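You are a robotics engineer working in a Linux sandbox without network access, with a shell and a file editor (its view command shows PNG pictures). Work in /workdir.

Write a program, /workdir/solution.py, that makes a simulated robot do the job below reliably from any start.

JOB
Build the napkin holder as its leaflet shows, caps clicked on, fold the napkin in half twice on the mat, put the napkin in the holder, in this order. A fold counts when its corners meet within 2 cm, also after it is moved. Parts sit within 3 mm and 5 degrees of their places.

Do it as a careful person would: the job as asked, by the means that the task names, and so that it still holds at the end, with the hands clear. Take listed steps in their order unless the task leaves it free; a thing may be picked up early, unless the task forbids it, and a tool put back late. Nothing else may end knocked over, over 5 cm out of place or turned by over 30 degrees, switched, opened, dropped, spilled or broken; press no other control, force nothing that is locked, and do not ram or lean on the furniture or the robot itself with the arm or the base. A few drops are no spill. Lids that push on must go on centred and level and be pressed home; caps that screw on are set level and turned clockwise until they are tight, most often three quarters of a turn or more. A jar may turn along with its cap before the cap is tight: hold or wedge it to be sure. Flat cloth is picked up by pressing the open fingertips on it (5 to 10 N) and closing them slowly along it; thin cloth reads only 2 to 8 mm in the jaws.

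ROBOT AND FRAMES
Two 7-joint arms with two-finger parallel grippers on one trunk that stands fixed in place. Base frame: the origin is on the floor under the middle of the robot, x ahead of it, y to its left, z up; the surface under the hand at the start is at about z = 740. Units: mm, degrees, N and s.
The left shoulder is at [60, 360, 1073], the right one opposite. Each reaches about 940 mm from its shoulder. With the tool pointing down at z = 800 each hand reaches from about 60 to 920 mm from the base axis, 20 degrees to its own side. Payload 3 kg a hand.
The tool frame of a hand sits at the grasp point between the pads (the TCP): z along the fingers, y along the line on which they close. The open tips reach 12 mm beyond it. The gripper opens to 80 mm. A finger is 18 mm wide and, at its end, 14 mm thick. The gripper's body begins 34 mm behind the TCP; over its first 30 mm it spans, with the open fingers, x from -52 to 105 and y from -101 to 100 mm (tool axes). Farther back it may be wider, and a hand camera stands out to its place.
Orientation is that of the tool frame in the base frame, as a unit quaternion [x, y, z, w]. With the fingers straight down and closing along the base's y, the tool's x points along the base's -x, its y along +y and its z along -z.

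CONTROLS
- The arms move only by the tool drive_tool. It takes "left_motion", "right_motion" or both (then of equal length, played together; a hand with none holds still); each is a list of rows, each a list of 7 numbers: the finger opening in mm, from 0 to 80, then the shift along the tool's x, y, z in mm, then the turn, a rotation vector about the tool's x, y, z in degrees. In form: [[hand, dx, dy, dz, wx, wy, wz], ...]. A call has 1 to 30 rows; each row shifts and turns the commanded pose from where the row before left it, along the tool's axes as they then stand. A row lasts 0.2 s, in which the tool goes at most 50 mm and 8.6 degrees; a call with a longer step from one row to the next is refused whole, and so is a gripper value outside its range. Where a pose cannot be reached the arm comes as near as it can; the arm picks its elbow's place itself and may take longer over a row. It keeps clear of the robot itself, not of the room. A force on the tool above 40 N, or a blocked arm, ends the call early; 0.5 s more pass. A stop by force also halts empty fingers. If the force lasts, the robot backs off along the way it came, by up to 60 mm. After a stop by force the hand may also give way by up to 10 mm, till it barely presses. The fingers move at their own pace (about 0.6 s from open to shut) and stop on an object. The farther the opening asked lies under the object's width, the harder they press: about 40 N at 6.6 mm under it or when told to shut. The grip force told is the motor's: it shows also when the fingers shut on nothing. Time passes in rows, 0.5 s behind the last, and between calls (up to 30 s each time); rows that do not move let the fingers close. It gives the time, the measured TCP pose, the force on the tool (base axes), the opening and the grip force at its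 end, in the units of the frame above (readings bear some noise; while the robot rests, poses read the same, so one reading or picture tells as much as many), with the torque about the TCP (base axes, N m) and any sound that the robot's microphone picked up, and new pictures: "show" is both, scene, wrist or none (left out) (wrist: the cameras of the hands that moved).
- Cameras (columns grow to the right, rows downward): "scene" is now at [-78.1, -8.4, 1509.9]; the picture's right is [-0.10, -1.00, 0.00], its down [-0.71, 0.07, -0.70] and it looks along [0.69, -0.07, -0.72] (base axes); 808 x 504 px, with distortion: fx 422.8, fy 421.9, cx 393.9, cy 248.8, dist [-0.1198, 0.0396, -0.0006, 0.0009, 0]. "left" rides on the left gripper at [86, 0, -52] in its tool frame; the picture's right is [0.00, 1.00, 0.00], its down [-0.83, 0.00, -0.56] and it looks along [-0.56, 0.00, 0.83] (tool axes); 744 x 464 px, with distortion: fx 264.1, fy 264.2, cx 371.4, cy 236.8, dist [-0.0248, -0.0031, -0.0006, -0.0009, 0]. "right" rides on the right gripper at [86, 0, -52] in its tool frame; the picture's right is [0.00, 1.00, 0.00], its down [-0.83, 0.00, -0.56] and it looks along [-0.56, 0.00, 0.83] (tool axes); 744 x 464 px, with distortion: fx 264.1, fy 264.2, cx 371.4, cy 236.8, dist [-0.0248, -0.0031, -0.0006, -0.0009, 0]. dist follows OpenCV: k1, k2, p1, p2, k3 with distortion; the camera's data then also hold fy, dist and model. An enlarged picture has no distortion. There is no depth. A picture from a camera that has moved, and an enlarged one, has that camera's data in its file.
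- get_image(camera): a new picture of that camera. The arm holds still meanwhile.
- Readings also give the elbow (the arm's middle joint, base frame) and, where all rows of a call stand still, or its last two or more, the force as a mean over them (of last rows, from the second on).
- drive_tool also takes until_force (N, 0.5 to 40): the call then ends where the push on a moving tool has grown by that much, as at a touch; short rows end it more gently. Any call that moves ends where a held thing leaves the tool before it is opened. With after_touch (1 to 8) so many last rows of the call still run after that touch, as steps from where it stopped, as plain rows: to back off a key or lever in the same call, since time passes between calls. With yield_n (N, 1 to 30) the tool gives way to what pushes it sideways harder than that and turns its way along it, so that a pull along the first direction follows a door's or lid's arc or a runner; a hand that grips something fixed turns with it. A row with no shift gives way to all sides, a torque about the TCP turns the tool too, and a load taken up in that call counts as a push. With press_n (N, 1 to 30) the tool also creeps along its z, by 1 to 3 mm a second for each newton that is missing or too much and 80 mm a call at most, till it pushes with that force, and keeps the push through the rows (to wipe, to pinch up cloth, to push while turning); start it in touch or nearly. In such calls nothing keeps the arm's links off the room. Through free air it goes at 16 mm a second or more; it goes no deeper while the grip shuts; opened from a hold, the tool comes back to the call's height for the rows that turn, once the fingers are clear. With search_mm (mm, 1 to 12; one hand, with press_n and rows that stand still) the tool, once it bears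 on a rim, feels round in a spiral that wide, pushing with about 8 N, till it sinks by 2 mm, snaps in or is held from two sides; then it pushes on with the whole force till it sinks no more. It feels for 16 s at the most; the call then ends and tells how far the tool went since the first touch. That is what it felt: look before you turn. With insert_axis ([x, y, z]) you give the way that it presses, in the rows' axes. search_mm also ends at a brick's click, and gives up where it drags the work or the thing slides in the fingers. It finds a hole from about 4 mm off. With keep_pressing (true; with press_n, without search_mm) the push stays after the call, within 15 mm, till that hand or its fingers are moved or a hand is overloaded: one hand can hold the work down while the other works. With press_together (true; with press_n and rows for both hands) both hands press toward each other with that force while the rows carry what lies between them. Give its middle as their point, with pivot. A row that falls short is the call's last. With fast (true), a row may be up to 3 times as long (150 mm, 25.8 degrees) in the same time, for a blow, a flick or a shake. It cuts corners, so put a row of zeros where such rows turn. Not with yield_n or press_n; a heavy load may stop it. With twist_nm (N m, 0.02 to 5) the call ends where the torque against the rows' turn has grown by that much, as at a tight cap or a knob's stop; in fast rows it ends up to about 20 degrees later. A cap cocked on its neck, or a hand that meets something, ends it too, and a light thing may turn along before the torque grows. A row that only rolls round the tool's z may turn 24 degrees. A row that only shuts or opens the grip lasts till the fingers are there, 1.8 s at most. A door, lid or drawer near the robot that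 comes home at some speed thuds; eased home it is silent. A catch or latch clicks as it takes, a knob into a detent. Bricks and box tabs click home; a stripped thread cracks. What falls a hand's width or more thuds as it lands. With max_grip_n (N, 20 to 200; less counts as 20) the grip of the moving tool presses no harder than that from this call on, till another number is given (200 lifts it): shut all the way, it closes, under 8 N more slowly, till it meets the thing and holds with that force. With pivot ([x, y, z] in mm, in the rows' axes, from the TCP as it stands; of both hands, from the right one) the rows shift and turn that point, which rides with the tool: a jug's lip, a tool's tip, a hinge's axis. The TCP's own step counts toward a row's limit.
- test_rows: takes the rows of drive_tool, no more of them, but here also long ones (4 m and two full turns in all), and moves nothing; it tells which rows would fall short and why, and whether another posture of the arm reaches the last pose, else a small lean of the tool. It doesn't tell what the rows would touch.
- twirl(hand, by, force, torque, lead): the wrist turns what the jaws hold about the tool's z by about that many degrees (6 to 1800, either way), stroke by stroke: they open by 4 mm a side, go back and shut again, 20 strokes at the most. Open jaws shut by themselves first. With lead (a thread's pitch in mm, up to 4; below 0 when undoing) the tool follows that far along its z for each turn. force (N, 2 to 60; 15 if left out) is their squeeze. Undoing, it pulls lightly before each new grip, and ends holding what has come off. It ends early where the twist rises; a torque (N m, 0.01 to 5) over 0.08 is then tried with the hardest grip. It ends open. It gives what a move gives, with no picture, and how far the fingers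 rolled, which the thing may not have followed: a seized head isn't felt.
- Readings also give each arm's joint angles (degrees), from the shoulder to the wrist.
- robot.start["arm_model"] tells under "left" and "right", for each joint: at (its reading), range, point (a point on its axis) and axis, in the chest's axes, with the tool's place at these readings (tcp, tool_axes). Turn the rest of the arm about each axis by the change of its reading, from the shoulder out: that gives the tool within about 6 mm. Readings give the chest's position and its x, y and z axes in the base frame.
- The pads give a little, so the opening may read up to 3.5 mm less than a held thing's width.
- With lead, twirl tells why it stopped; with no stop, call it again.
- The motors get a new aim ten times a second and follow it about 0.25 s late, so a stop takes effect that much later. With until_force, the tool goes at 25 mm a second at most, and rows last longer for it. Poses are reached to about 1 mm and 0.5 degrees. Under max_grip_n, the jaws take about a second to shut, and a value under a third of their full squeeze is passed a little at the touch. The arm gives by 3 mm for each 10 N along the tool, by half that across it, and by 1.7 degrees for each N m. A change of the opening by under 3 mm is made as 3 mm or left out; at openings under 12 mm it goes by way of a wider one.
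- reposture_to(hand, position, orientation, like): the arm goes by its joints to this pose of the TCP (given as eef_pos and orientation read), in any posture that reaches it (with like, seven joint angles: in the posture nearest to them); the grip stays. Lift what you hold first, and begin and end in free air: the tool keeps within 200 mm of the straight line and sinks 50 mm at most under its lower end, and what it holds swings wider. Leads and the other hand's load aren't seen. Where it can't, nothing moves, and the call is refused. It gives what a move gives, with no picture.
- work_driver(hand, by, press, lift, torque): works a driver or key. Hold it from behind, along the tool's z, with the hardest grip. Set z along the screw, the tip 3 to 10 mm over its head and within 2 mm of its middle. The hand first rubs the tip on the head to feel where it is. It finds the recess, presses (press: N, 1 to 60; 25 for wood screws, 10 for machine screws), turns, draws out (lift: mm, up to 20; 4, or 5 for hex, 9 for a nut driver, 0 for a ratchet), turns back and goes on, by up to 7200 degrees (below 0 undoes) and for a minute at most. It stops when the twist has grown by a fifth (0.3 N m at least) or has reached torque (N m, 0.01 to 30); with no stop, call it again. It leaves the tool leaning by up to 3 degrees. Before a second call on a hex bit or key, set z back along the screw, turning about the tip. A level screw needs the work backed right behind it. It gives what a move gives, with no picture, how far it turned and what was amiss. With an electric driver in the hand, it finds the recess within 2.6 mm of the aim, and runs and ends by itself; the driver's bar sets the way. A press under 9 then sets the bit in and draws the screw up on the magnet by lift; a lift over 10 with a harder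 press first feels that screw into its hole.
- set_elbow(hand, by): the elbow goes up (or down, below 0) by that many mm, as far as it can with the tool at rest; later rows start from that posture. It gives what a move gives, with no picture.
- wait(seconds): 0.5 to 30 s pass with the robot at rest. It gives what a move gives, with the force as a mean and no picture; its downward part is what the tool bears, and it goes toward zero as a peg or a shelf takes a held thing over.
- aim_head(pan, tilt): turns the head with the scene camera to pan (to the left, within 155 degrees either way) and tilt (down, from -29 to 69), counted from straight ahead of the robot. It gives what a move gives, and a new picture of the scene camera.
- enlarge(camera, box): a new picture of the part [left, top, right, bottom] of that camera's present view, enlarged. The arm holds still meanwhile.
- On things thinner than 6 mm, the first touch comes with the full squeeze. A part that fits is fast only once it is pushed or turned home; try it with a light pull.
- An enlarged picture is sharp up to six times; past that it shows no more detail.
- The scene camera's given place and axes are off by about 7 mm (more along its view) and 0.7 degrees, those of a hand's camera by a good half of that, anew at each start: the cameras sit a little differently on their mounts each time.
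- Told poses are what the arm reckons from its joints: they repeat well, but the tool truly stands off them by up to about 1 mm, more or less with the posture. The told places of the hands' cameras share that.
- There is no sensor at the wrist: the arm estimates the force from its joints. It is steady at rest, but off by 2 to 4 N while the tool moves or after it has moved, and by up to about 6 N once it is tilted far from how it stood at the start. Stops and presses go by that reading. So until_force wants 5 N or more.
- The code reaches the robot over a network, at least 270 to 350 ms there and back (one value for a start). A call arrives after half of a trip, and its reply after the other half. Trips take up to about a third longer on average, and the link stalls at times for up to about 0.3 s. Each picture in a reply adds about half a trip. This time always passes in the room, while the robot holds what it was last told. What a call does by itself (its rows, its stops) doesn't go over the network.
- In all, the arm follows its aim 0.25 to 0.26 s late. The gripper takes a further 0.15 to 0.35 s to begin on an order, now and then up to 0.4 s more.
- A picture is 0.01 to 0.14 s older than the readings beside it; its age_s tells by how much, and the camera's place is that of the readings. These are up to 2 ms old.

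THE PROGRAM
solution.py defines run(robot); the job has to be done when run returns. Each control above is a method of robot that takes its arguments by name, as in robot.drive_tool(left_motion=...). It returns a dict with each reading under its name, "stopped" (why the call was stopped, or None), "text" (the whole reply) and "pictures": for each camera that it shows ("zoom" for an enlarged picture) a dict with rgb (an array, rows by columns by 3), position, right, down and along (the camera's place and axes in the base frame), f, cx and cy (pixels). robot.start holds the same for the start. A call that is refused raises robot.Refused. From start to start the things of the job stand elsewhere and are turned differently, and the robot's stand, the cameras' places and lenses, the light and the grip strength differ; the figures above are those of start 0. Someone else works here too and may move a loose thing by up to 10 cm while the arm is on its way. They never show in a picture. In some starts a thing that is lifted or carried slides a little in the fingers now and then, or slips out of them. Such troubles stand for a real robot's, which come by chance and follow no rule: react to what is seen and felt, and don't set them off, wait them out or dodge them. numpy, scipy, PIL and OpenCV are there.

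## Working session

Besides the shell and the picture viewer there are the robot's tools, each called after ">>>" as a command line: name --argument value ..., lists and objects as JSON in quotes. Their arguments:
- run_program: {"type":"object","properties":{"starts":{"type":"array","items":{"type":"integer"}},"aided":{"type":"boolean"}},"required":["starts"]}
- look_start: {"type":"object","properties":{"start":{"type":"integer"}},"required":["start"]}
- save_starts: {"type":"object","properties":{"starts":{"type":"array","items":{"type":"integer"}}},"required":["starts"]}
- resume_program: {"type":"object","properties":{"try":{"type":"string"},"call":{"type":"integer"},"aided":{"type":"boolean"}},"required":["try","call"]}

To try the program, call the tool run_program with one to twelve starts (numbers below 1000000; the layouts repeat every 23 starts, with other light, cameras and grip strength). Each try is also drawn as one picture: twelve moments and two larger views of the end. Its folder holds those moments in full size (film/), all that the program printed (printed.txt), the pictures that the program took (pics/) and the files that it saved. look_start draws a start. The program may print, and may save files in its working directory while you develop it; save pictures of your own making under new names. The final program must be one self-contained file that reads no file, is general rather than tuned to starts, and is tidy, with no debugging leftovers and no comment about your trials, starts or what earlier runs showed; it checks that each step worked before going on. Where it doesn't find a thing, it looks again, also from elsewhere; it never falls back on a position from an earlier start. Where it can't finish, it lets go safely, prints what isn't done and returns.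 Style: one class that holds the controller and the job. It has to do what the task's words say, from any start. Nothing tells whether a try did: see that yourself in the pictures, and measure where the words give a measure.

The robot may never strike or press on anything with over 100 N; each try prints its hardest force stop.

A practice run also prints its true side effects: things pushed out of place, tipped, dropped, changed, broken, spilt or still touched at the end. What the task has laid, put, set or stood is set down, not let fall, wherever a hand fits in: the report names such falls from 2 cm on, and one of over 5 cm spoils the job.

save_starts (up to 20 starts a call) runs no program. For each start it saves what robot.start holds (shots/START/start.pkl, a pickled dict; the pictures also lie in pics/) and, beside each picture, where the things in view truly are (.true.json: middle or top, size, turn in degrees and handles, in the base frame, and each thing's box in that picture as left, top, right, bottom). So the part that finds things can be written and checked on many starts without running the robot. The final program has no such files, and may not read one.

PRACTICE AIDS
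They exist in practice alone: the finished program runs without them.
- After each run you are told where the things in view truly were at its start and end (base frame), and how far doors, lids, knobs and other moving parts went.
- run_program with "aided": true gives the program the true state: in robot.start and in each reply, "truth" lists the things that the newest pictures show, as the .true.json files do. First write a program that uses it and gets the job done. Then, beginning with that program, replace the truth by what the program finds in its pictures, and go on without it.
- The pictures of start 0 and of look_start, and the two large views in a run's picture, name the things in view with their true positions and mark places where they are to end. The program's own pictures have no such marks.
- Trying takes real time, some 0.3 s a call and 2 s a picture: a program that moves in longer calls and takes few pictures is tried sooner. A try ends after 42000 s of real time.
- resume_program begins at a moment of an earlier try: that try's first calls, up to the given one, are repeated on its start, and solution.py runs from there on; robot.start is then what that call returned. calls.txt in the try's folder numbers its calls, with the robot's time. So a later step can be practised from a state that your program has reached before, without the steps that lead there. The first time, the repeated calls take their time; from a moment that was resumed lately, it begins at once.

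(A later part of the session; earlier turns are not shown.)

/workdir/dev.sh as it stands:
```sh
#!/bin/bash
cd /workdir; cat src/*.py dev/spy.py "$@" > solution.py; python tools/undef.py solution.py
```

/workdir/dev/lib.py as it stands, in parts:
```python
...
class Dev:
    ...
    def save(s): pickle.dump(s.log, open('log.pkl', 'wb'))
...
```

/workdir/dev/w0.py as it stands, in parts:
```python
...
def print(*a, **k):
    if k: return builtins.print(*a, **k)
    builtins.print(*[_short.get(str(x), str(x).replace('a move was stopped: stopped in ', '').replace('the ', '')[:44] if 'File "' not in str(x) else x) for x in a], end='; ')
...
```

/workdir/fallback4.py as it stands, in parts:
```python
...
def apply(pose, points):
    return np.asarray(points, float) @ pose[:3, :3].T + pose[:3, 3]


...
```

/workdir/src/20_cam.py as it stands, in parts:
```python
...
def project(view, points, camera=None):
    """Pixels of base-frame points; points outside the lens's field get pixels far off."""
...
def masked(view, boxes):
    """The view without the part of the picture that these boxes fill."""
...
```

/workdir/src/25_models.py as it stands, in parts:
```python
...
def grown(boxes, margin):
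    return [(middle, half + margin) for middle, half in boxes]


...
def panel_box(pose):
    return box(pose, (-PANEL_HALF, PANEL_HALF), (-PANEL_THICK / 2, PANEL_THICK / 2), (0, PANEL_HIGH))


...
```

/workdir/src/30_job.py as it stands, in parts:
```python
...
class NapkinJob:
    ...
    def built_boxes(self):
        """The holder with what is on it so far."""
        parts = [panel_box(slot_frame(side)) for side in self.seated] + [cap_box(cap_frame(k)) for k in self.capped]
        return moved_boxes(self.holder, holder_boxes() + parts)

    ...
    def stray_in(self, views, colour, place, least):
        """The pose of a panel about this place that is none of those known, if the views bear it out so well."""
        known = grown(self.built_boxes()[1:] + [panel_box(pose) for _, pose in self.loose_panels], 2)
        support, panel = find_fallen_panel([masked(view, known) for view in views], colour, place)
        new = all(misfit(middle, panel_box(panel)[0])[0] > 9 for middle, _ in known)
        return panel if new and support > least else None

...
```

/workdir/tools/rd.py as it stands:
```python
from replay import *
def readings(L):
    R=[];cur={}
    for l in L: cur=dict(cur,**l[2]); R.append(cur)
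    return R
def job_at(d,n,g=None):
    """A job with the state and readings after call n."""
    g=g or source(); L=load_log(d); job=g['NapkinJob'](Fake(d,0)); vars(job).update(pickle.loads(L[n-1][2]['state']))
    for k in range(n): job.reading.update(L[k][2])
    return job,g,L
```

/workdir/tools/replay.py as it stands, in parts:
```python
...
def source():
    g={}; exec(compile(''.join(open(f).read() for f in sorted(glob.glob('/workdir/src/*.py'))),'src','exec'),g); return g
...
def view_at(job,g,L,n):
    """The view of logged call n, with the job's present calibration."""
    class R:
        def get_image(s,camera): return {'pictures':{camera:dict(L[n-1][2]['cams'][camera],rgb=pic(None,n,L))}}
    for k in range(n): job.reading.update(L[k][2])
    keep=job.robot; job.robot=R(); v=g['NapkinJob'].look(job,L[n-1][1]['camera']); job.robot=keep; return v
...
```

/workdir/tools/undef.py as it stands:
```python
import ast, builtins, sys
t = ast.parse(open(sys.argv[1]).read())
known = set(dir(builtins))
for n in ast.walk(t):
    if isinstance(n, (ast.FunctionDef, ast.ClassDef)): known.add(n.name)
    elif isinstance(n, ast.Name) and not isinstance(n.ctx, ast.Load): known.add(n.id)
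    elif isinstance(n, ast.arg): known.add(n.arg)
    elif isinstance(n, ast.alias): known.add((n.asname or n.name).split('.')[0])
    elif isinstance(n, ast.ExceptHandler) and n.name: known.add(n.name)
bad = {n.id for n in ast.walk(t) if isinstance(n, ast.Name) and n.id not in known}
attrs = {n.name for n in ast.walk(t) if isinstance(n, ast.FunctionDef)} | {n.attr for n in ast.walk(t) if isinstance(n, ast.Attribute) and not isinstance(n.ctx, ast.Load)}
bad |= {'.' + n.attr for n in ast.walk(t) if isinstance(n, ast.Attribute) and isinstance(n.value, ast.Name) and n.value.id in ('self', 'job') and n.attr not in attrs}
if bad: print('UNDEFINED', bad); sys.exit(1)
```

>>> run_program --starts '[1010,1017,1018,1020,1021,1022]' --aided true

```text
start 1010: the program ran to its end; ended at 1209 s after 540 calls; force stops 0; side effects: none; picture: runs/280_start1010/film.png
truly, at the start (base frame, mm): holder middle [543.0, -66.0, 768.0], turned 1.0 degrees; snowflake panel middle [558.0, -259.0, 764.0], turned 3.0 degrees; lettered panel middle [560.0, -295.0, 764.0], turned 3.0 degrees; snowflake panel middle [561.0, -331.0, 764.0], turned 3.0 degrees; lettered panel middle [563.0, -367.0, 764.0], turned 3.0 degrees; snow cap middle [708.0, -292.0, 750.0], turned -33.0 degrees; snow cap middle [763.0, -139.0, 750.0], turned 83.0 degrees; snow cap middle [693.0, -234.0, 750.0], turned -83.0 degrees; snow cap middle [739.0, -215.0, 750.0], turned 70.0 degrees; napkin middle [691.0, 334.0, 741.0], its own corners [[564.0, 533.0, 741.0], [490.0, 208.0, 741.0], [820.0, 140.0, 741.0], [889.0, 451.0, 741.0]], 98% lying open; mat top [710.0, 260.0, 740.0], turned 90.0 degrees; holder top [543.0, -66.0, 748.0], turned -179.0 degrees; panel rest middle [560.0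, -313.0, 748.0], turned -87.0 degrees; long snowflake arm middle [585.0, -472.0, 746.0], turned -3.0 degrees; long snowflake arm middle [585.0, -538.0, 746.0], turned 1.0 degrees; long snowflake arm middle [735.0, -472.0, 746.0], turned 3.0 degrees
truly, at the end (base frame, mm): holder middle [537.0, -71.0, 768.0], turned 1.0 degrees; snowflake panel middle [648.0, -69.0, 768.0], turned 91.0 degrees; lettered panel middle [539.0, -181.0, 768.0], turned 1.0 degrees; snowflake panel middle [428.0, -72.0, 768.0], turned 91.0 degrees; lettered panel middle [536.0, 39.0, 768.0], turned -179.0 degrees; snow cap middle [708.0, -292.0, 750.0], turned -33.0 degrees; snow cap middle [763.0, -139.0, 750.0], turned 83.0 degrees; snow cap middle [693.0, -234.0, 750.0], turned -83.0 degrees; snow cap middle [739.0, -215.0, 750.0], turned 70.0 degrees; napkin middle [691.0, 334.0, 741.0], its own corners [[564.0, 533.0, 741.0], [490.0, 208.0, 741.0], [820.0, 140.0, 741.0], [889.0, 451.0, 741.0]], 98% lying open; long snowflake arm middle [585.0, -670.0, 746.0], turned 3.0 degrees; long snowflake arm middle [585.0, -604.0, 746.0], turned -2.0 degrees; long snowflake arm middle [585.0, -538.0, 746.0], turned 1.0 degrees; long snowflake arm middle [585.0, -472.0, 746.0], turned -3.0 degrees; long snowflake arm middle [735.0, -670.0, 746.0], turned -1.0 degrees; long snowflake arm middle [735.0, -604.0, 746.0], turned 2.0 degrees
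row 4 (right hand): held thing left tool; co; 
LIFT #44; OK; row 7 (right hand): force on tool changed by; 
CARRY #110; stray@152 z751 t90/90 e0; OK; 
CARRY #207; stray@288 z759 t90/88 e0; freed; stray@331 z768 t0/9 e27; hands can't get at part; stray@365 z759 t90/88 e0; row 4 (left hand): held thing left tool; com; stray@420 z768 t180/0 e0; row 5 (right hand): held thing left tool; co; stray@463 z768 t180/0 e0; OK; 
LIFT #490; OK; OK; ALL IN; calls 540 time 1209;

start 1017: the program ran to its end; ended at 1739 s after 721 calls; force stops 0; side effects: none; picture: runs/280_start1017/film.png
truly, at the start (base frame, mm): holder middle [647.0, -97.0, 768.0], turned -84.0 degrees; snowflake panel middle [649.0, -291.0, 764.0], turned -9.0 degrees; lettered panel middle [643.0, -326.0, 764.0], turned -9.0 degrees; snowflake panel middle [638.0, -362.0, 764.0], turned -9.0 degrees; lettered panel middle [632.0, -397.0, 764.0], turned -9.0 degrees; snow cap middle [814.0, -25.0, 750.0], turned -109.0 degrees; snow cap middle [816.0, 42.0, 750.0], turned -106.0 degrees; snow cap middle [813.0, -125.0, 750.0], turned -93.0 degrees; snow cap middle [798.0, -357.0, 750.0], turned 149.0 degrees; napkin middle [652.0, 277.0, 741.0], its own corners [[497.0, 456.0, 741.0], [472.0, 123.0, 741.0], [808.0, 105.0, 741.0], [831.0, 424.0, 741.0]], 98% lying open; mat top [710.0, 260.0, 740.0], turned 90.0 degrees; holder top [647.0, -97.0, 748.0], turned 96.0 degrees; panel rest middle [640.0, -344.0, 748.0], turned -99.0 degrees; long snowflake arm middle [585.0, -472.0, 746.0], turned -3.0 degrees; long snowflake arm middle [735.0, -472.0, 746.0], turned 3.0 degrees; long snowflake arm middle [585.0, -538.0, 746.0], turned 1.0 degrees
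truly, at the end (base frame, mm): holder middle [644.0, -101.0, 768.0], turned -83.0 degrees; snowflake panel middle [636.0, -93.0, 768.0], turned -25.0 degrees; lettered panel middle [754.0, -89.0, 768.0], turned 97.0 degrees; snowflake panel middle [632.0, -98.0, 768.0], turned -25.0 degrees; lettered panel middle [535.0, -115.0, 768.0], turned -83.0 degrees; snow cap middle [814.0, -25.0, 750.0], turned -109.0 degrees; snow cap middle [816.0, 42.0, 750.0], turned -106.0 degrees; snow cap middle [798.0, -357.0, 750.0], turned 149.0 degrees; napkin middle [652.0, 277.0, 741.0], its own corners [[497.0, 456.0, 741.0], [472.0, 123.0, 741.0], [808.0, 105.0, 741.0], [831.0, 424.0, 741.0]], 98% lying open; holder top [644.0, -101.0, 748.0], turned 97.0 degrees; long snowflake arm middle [585.0, -670.0, 746.0], turned 3.0 degrees; long snowflake arm middle [585.0, -604.0, 746.0], turned -2.0 degrees; long snowflake arm middle [585.0, -538.0, 746.0], turned 1.0 degrees; long snowflake arm middle [585.0, -472.0, 746.0], turned -3.0 degrees; long snowflake arm middle [735.0, -670.0, 746.0], turned -1.0 degrees; long snowflake arm middle [735.0, -604.0, 746.0], turned 2.0 degrees

CARRY #30; stray@66 z749 t88/87 e2; OK; 
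CARRY #120; OK; 
CARRY #168; white panel isn't where it was; no white panel is found within reach; fallen panel is askew in fingers; stray@446 z768 t0/9 e4; row 7 (right hand): force on tool changed by; stray@485 z768 t0/9 e3; row 8 (right hand): force on tool changed by; stray@523 z768 t0/9 e3; row 8 (right hand): force on tool changed by; stray@561 z768 t0/10 e6; row 7 (right hand): force on tool changed by; stray@600 z768 t0/10 e6; row 7 (right hand): force on tool changed by; stray@639 z768 t0/8 e8; jaws missed part; stray@679 z768 t0/8 e9; jaws missed part; stray@719 z768 t0/9 e4; hands can't get at panel; a step failed again and again; calls 721 time 1738;

start 1018: the program ran to its end; ended at 1433 s after 637 calls; force stops 0; side effects: none; picture: runs/280_start1018/film.png
truly, at the start (base frame, mm): holder middle [620.0, -95.0, 768.0], turned -79.0 degrees; snowflake panel middle [640.0, -294.0, 764.0], turned 8.0 degrees; lettered panel middle [645.0, -330.0, 764.0], turned 8.0 degrees; snowflake panel middle [650.0, -365.0, 764.0], turned 8.0 degrees; lettered panel middle [655.0, -401.0, 764.0], turned 8.0 degrees; snow cap middle [802.0, 19.0, 750.0], turned 141.0 degrees; snow cap middle [805.0, -55.0, 750.0], turned -75.0 degrees; snow cap middle [803.0, -266.0, 750.0], turned 5.0 degrees; snow cap middle [802.0, -130.0, 750.0], turned -2.0 degrees; napkin middle [712.0, 324.0, 741.0], its own corners [[501.0, 430.0, 741.0], [603.0, 114.0, 741.0], [921.0, 223.0, 741.0], [823.0, 526.0, 741.0]], 98% lying open; mat top [710.0, 260.0, 740.0], turned 90.0 degrees; holder top [620.0, -95.0, 748.0], turned 101.0 degrees; panel rest middle [647.0, -347.0, 748.0], turned -82.0 degrees; long snowflake arm middle [585.0, -472.0, 746.0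], turned -3.0 degrees; long snowflake arm middle [735.0, -472.0, 746.0], turned 3.0 degrees; long snowflake arm middle [585.0, -538.0, 746.0], turned 1.0 degrees
truly, at the end (base frame, mm): holder middle [616.0, -101.0, 768.0], turned -79.0 degrees; snowflake panel middle [594.0, 8.0, 768.0], turned -169.0 degrees; lettered panel middle [508.0, -122.0, 768.0], turned -79.0 degrees; snowflake panel middle [637.0, -208.0, 768.0], turned 11.0 degrees; lettered panel middle [724.0, -79.0, 768.0], turned 101.0 degrees; snow cap middle [802.0, 19.0, 750.0], turned 141.0 degrees; snow cap middle [805.0, -55.0, 750.0], turned -75.0 degrees; snow cap middle [804.0, -266.0, 750.0], turned 2.0 degrees; snow cap middle [802.0, -130.0, 750.0], turned -2.0 degrees; napkin middle [712.0, 324.0, 741.0], its own corners [[501.0, 430.0, 741.0], [603.0, 114.0, 741.0], [921.0, 223.0, 741.0], [823.0, 526.0, 741.0]], 98% lying open; holder top [616.0, -101.0, 748.0], turned 101.0 degrees; long snowflake arm middle [585.0, -670.0, 746.0], turned 3.0 degrees; long snowflake arm middle [585.0, -604.0, 746.0], turned -2.0 degrees; long snowflake arm middle [585.0, -538.0, 746.0], turned 1.0 degrees; long snowflake arm middle [585.0, -472.0, 746.0], turned -3.0 degrees; long snowflake arm middle [735.0, -670.0, 746.0], turned -1.0 degrees

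CARRY #29; stray@65 z743 t90/89 e0; row 5 (left hand): held thing left tool; com; stray@117 z768 t0/0 e1; OK; 
CARRY #144; stray@185 z752 t119/118 e0; freed; stray@234 z752 t118/117 e1; row 7 (right hand): force on tool changed by; stray@272 z752 t117/116 e1; freed; stray@321 z743 t90/89 e0; freed; stray@368 z743 t90/89 e0; OK; 
LIFT #421; stray@457 z759 t90/88 e1; row 5 (right hand): held thing left tool; co; stray@524 z768 t180/0 e1; OK; 
CARRY #551; stray@594 z747 t93/88 e0; OK; ALL IN; calls 637 time 1433;

start 1020: the program ran to its end; ended at 1306 s after 581 calls; force stops 0; side effects: none; picture: runs/280_start1020/film.png
truly, at the start (base frame, mm): holder middle [596.0, -196.0, 768.0], turned -90.0 degrees; snowflake panel middle [599.0, -393.0, 764.0], turned -19.0 degrees; lettered panel middle [588.0, -427.0, 764.0], turned -19.0 degrees; snowflake panel middle [576.0, -461.0, 764.0], turned -19.0 degrees; lettered panel middle [564.0, -495.0, 764.0], turned -19.0 degrees; snow cap middle [749.0, -299.0, 750.0], turned 10.0 degrees; snow cap middle [773.0, -105.0, 750.0], turned -121.0 degrees; snow cap middle [774.0, -236.0, 750.0], turned 73.0 degrees; snow cap middle [799.0, -289.0, 750.0], turned -128.0 degrees; napkin middle [737.0, 171.0, 741.0], its own corners [[557.0, 326.0, 741.0], [581.0, -7.0, 741.0], [916.0, 24.0, 741.0], [893.0, 342.0, 741.0]], 98% lying open; mat top [710.0, 160.0, 740.0], turned 90.0 degrees; holder top [596.0, -196.0, 748.0], turned 90.0 degrees; panel rest middle [582.0, -444.0, 748.0], turned -109.0 degrees; long snowflake arm middle [585.0, -572.0, 746.0], turned -3.0 degrees; long snowflake arm middle [585.0, -638.0, 746.0], turned 1.0 degrees; long snowflake arm middle [735.0, -572.0, 746.0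], turned 3.0 degrees
truly, at the end (base frame, mm): holder middle [594.0, -197.0, 768.0], turned -89.0 degrees; snowflake panel middle [613.0, -413.0, 765.0], turned -24.0 degrees; lettered panel middle [624.0, -427.0, 759.0], turned -22.0 degrees; snowflake panel middle [359.0, -556.0, 760.0], turned 90.0 degrees; lettered panel middle [484.0, -198.0, 768.0], turned -89.0 degrees; snow cap middle [749.0, -299.0, 750.0], turned 10.0 degrees; snow cap middle [773.0, -105.0, 750.0], turned -121.0 degrees; snow cap middle [774.0, -236.0, 750.0], turned 73.0 degrees; snow cap middle [799.0, -289.0, 750.0], turned -128.0 degrees; napkin middle [737.0, 171.0, 741.0], its own corners [[557.0, 326.0, 741.0], [581.0, -7.0, 741.0], [916.0, 24.0, 741.0], [893.0, 342.0, 741.0]], 98% lying open; holder top [594.0, -197.0, 748.0], turned 91.0 degrees; long snowflake arm middle [585.0, -704.0, 746.0], turned -2.0 degrees; long snowflake arm middle [585.0, -638.0, 746.0], turned 1.0 degrees; long snowflake arm middle [585.0, -770.0, 746.0], turned 3.0 degrees; long snowflake arm middle [585.0, -572.0, 746.0], turned -3.0 degrees; long snowflake arm middle [735.0, -704.0, 746.0], turned 2.0 degrees

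CARRY #30; stray@66 z759 t90/90 e1; freed; stray@110 z759 t90/89 e1; OK; 
CARRY #162; stray@201 z773 t38/39 e0; freed; stray@244 z762 t76/76 e1; row 6 (right hand): held thing left tool; co; no blue panel is found within reach; blue panel isn't where it was; no blue panel is found within reach; blue panel isn't where it was; no blue panel is found within reach; no blue panel is found within reach; a step failed again and again; calls 581 time 1305;

start 1021: the program ran to its end; ended at 960 s after 425 calls; force stops 0; side effects: none; picture: runs/280_start1021/film.png
truly, at the start (base frame, mm): holder middle [611.0, -67.0, 768.0], turned -87.0 degrees; snowflake panel middle [548.0, -256.0, 764.0], turned -15.0 degrees; lettered panel middle [539.0, -291.0, 764.0], turned -15.0 degrees; snowflake panel middle [529.0, -326.0, 764.0], turned -15.0 degrees; lettered panel middle [520.0, -361.0, 764.0], turned -15.0 degrees; snow cap middle [804.0, -18.0, 750.0], turned -10.0 degrees; snow cap middle [751.0, -238.0, 750.0], turned -178.0 degrees; snow cap middle [758.0, -348.0, 750.0], turned -11.0 degrees; snow cap middle [810.0, -212.0, 750.0], turned -101.0 degrees; napkin middle [733.0, 291.0, 741.0], its own corners [[572.0, 464.0, 741.0], [558.0, 131.0, 741.0], [894.0, 123.0, 741.0], [907.0, 442.0, 741.0]], 97% lying open; mat top [710.0, 260.0, 740.0], turned 90.0 degrees; holder top [611.0, -67.0, 748.0], turned 93.0 degrees; panel rest middle [534.0, -309.0, 748.0], turned -105.0 degrees; long snowflake arm middle [585.0, -472.0, 746.0], turned -3.0 degrees; long snowflake arm middle [585.0, -538.0, 746.0], turned 1.0 degrees; long snowflake arm middle [735.0, -472.0, 746.0], turned 3.0 degrees
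truly, at the end (base frame, mm): 

CARRY #30; freed; OK; 
LIFT #175; blue panel isn't where it was; stray@221 z776 t0/0 e0; OK; 
CARRY #259; stray@294 z743 t90/89 e0; OK; 
CARRY #345; stray@381 z759 t90/89 e0; OK; ALL IN; calls 425 time 960;

start 1022: the program ran to its end; ended at 1218 s after 536 calls; force stops 0; side effects: none; picture: runs/280_start1022/film.png
truly, at the start (base frame, mm): holder middle [558.0, -74.0, 768.0], turned -87.0 degrees; snowflake panel middle [550.0, -252.0, 764.0], turned 3.0 degrees; lettered panel middle [552.0, -288.0, 764.0], turned 3.0 degrees; snowflake panel middle [554.0, -324.0, 764.0], turned 3.0 degrees; lettered panel middle [556.0, -360.0, 764.0], turned 3.0 degrees; snow cap middle [742.0, 35.0, 750.0], turned -73.0 degrees; snow cap middle [716.0, -7.0, 750.0], turned 178.0 degrees; snow cap middle [741.0, -176.0, 750.0], turned -119.0 degrees; snow cap middle [799.0, -136.0, 750.0], turned -112.0 degrees; napkin middle [735.0, 314.0, 741.0], its own corners [[553.0, 465.0, 741.0], [582.0, 132.0, 741.0], [917.0, 169.0, 741.0], [888.0, 487.0, 741.0]], 98% lying open; mat top [710.0, 260.0, 740.0], turned 90.0 degrees; holder top [558.0, -74.0, 748.0], turned 93.0 degrees; panel rest middle [553.0, -306.0, 748.0], turned -87.0 degrees; long snowflake arm middle [585.0, -472.0, 746.0], turned -3.0 degrees; long snowflake arm middle [585.0, -538.0, 746.0], turned 1.0 degrees; long snowflake arm middle [735.0, -472.0, 746.0], turned 3.0 degrees
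truly, at the end (base frame, mm): holder middle [557.0, -75.0, 768.0], turned -86.0 degrees; snowflake panel middle [550.0, 35.0, 768.0], turned 4.0 degrees; lettered panel middle [447.0, -82.0, 768.0], turned 94.0 degrees; snowflake panel middle [564.0, -184.0, 768.0], turned -176.0 degrees; lettered panel middle [667.0, -67.0, 768.0], turned -86.0 degrees; snow cap middle [742.0, 35.0, 750.0], turned -73.0 degrees; snow cap middle [716.0, -7.0, 750.0], turned 178.0 degrees; snow cap middle [741.0, -176.0, 750.0], turned -119.0 degrees; snow cap middle [799.0, -136.0, 750.0], turned -112.0 degrees; napkin middle [735.0, 314.0, 741.0], its own corners [[553.0, 465.0, 741.0], [582.0, 132.0, 741.0], [917.0, 169.0, 741.0], [888.0, 487.0, 741.0]], 98% lying open; mat top [710.0, 260.0, 740.0], turned 90.0 degrees; holder top [557.0, -75.0, 748.0], turned 94.0 degrees; long snowflake arm middle [585.0, -670.0, 746.0], turned 3.0 degrees; long snowflake arm middle [585.0, -604.0, 746.0], turned -2.0 degrees; long snowflake arm middle [585.0, -538.0, 746.0], turned 1.0 degrees; long snowflake arm middle [585.0, -472.0, 746.0], turned -3.0 degrees

LIFT #30; OK; blue panel isn't where it was; stray@92 z776 t0/0 e0; 
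CARRY #110; stray@152 z751 t90/89 e0; OK; 
CARRY #201; no white panel is found within reach; stray@336 z773 t39/60 e4; fallen panel is askew in fingers; white panel isn't where it was; stray@398 z762 t76/77 e0; OK; white panel isn't where it was; 
CARRY #459; stray@495 z768 t0/0 e2; OK; OK; ALL IN; calls 536 time 1217;
```

```bash
cd /workdir && grep -n "def panel_colour" -B1 -A14 src/*.py | cut -d- -f2- | cut -c1-190; grep -n "^def " src/20_cam.py src/27_find.py src/25_models.py | cut -d: -f3-; cd tools; cat > t56.py <<'E'
from rd import *
g=source(); globals().update({k:v for k,v in g.items() if not k.startswith('__') and k not in globals()})
cases=[('280_start1010',152,'blue'),('280_start1010',288,'white'),('280_start1018',65,'blue'),('280_start1018',457,'white'),('280_start1018',594,'white'),('280_start1020',66,'blue'),('280_start1021',294,'white'),('280_start1021',381,'white'),('280_start1022',152,'blue'),('280_start1022',398,'white'),('280_start1017',66,'blue'),('278_start1017',359,'white'),('278_start1010',109,'blue'),('280_start1018',368,'blue')]
out=[];ims=[]
for d,n,col in cases:
    job,g,L=job_at('/workdir/runs/'+d,n,g)
    ns=[k for k in range(n,n-8,-1) if L[k-1][0]=='get_image'][:3][::-1]
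    views=[view_at(job,g,L,k) for k in ns]
    r=L[ns[-1]-1][2]; t=min([t for t in r['truth'] if 'centre' in t and t['name'].endswith('panel')],key=lambda t:abs(t['tilt']-90))
    p=job.stray_in(views,col,np.array(t['centre']),0.6)
    known=grown(job.built_boxes()[1:]+[panel_box(q) for _,q in job.loose_panels],2)
    out.append((d,n,col,p,[{k:v for k,v in masked(w,known).items() if k!='body'} for w in views],t))
    x,z=np.meshgrid(np.arange(-103,103,0.5),np.arange(39,0,-0.5))
    row=[]
    for v in views:
        face=np.sign(p[2,1]); pix=project(v,apply(p,np.stack([-face*x,face*3+0*x,z],-1).reshape(-1,3))).reshape(*x.shape,2).astype(np.float32)
        row.append(cv2.remap(v['rgb'],pix[...,0],pix[...,1],cv2.INTER_CUBIC))
    ims.append(np.hstack(row))
print(t)
pickle.dump(out,open('/tmp/flat2.pkl','wb'))
Image.fromarray(np.vstack(ims)).save('/workdir/v/a.png')
E
python t56.py
```

```text
238-
src/27_find.py:239:def panel_colour(view, pose):
240-    """Whether the top of the panel at this pose is blue or white; None if neither."""
241-    strip = apply(pose, [[(x, 0, PANEL_HIGH) for x in np.linspace(-95, 95, 40)]])
242-    pixels = project(view, strip)
243-    seen = inside(view, pixels, 2) & (sample(view['covered'], pixels) < 0.5)
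244-    tint = sample(view['tint'], pixels)[seen]
245-    return next((name for name in ('blue', 'white') if len(tint) > 8 and has_colour(tint, name).mean() > 0.6), None)
246-
247-
248-def stands_out_white(view, pose):
249-    """How much whiter it is within a cap's outline than just around it."""
250-    rim = project(view, apply(pose, cap_outline(apply(inverse(pose), view['camera'][:3, 3]))[0]))
251-    rings = rim.mean(0) + (rim - rim.mean(0)) * vec(0.3, 0.7, 1.3, 1.5)[:, None, None]
252-    white = has_colour(sample(view['tint'], rings), 'white', 'check')
253-    return white[:2].mean() - white[2:].mean() if inside(view, rim).all() else 0.0
def camera_pose(picture):
def project(view, points, camera=None):
def inside(view, pixels, margin=0):
def sample(image, pixels):
def tints(rgb):
def colour_cast(tint, cast):
def has_colour(tint, *names):
def plan(view, z, middle, half, step):
def masked(view, boxes):
def peaks(score, least, apart):
def distinct(poses, apart):
def bar_kernel(length, width, yaw, step, offset=(0, 0), radius=None):
def smooth(image, kernel):
def find_square(places, within, around, side, yaws, least):
def find_holder(view):
def find_mat(view):
def napkin_plan(view, middle, half, ground=TABLE):
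def sides_of(corners):
def has_sides(corners, short, long):
def find_napkin(view, middle, half):
def napkin_lies_at(view, corners):
def cloth_at(view, place, xs, ys):
def edge_offset(view, place, reach):
def grain_runs_along_x(view, holder):
def find_panels(view, colour, middle, half):
def coloured_volumes(views, middle):
def fit_panel_silhouette(views, middle):
def fit_panel_edges(views, middle):
def find_fallen_panel(views, colour, place):
def scarf_is_low(views, middle):
def find_caps(view, middle, half):
def find_leaflet(view, beyond):
def panel_colour(view, pose):
def stands_out_white(view, pose):
def hole_evidence(view, pose):
def finger_boxes(opening):
def hand_boxes(opening):
def grown(boxes, margin):
def post_frame(corner):
def slot_frame(side):
def prism_edges(pose, corners, bottom, top):
def rectangle(x, y):
def panel_box(pose):
def cap_box(pose):
def cap_middle(pose):
def cap_frame(corner):
def holder_boxes():
def edge_outline(edges, solids, covers=()):
def holder_outline(sides=(), corners=()):
def panel_outline(whole=False):
def pad_outline(opening):
def silhouette(points, eye, count):
def cap_outline(eye):
def on_its_side(dip):
def posed_outline(outline, pose):
def edge_profiles(view, outline, pose, reach):
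def normal_shifts(view, place, params, points, normals):
def sweep(view, outline, place, params, spans):
def fit(sightings, params, prior, spread):
def upright(params):
def levelled(pose, z):
def track(view, outline, pose, spans, tilt=0.0):
def calibrate(view, holder, outline):
{'name': 'lettered panel', 'centre': [501.0, -278.0, 743.0], 'size': [206.0, 6.0, 39.0], 'yaw': 8.0, 'tilt': 90, 'foot_top_z': [740.0, 746.0]}
```

View /workdir/v/a.png

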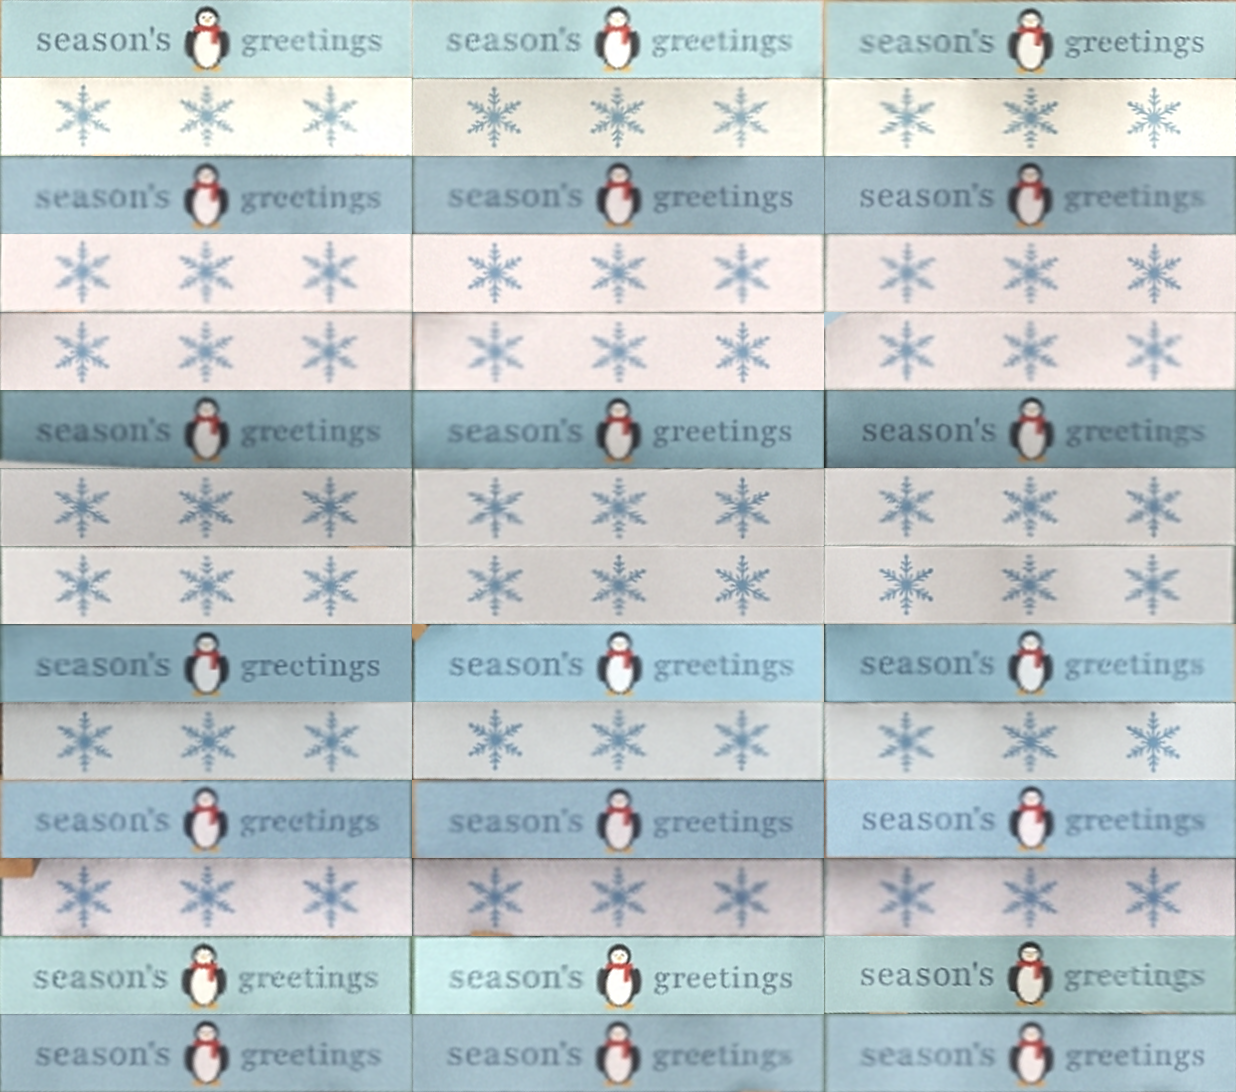

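```bash
cd /workdir && cat dev/v2.py && ./dev.sh dev/v2.py
```

```text
def main(job):
    rng = np.random.default_rng(my_start()); peg = job.set_on_peg; done = set(); out = []
    import builtins
    short = {"a cap is in a tight spot": 'tight', "the cap isn't turned as it seemed to be": 'turned', "the cap isn't where it was": 'gone'}
    def short_print(*a, **k):
        if k: return builtins.print(*a, **k)
        builtins.print(*[short.get(str(x), str(x)[:60] if 'File "' not in str(x) else x) for x in a], end='; ')
    globals()['print'] = short_print
    def drop(hand, seat):
        if len(job.capped) in done: print('OK#%d' % len(_LOG)); return peg(hand, seat)
        done.add(len(job.capped))
        start = job.pose(hand); goal = raised(job.holder @ seat @ inverse(job.held[hand]), TRAVEL)
        if rng.random() < 0.5:
            job.move({hand: [raised(start, rng.uniform(795, 850))]}, step=10); job.grip[hand] = 34.0
            job.drive({hand: [shifted(job.pose(hand), vec(rng.uniform(-25, 5), rng.uniform(-20, 20), 45))]}, step=15); print('\nLIFT')
        else:
            a, b = way_point(hand, raised(start, TRAVEL)), way_point(hand, goal); p = a + (b - a) * rng.uniform(0, 0.7)
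            job.travel({hand: frame(p[:3], turn(p[4:]) @ spin(p[3]) @ DOWN)}); job.grip[hand] = 34.0; job.drive({hand: [goal]}, step=rng.uniform(8, 40)); print('\nCARRY')
        job.held.clear(); raise Trouble('#%d' % len(_LOG))
    job.set_on_peg = drop
    for name in ('draw_cap_out', 'fetch_stray_cap', 'search'):
        def wrapit(f, name=name):
            def g(*a): print(name[:4]); return f(*a)
            return g
        setattr(job, name, wrapit(getattr(job, name)))
    job.persist(job.survey, lambda: len(job.mount) == 2, 3)
    try: job.build(); print('ALL ON')
    except Trouble as t: print(t)
    job.free_hands(); job.park(*HANDS)
```

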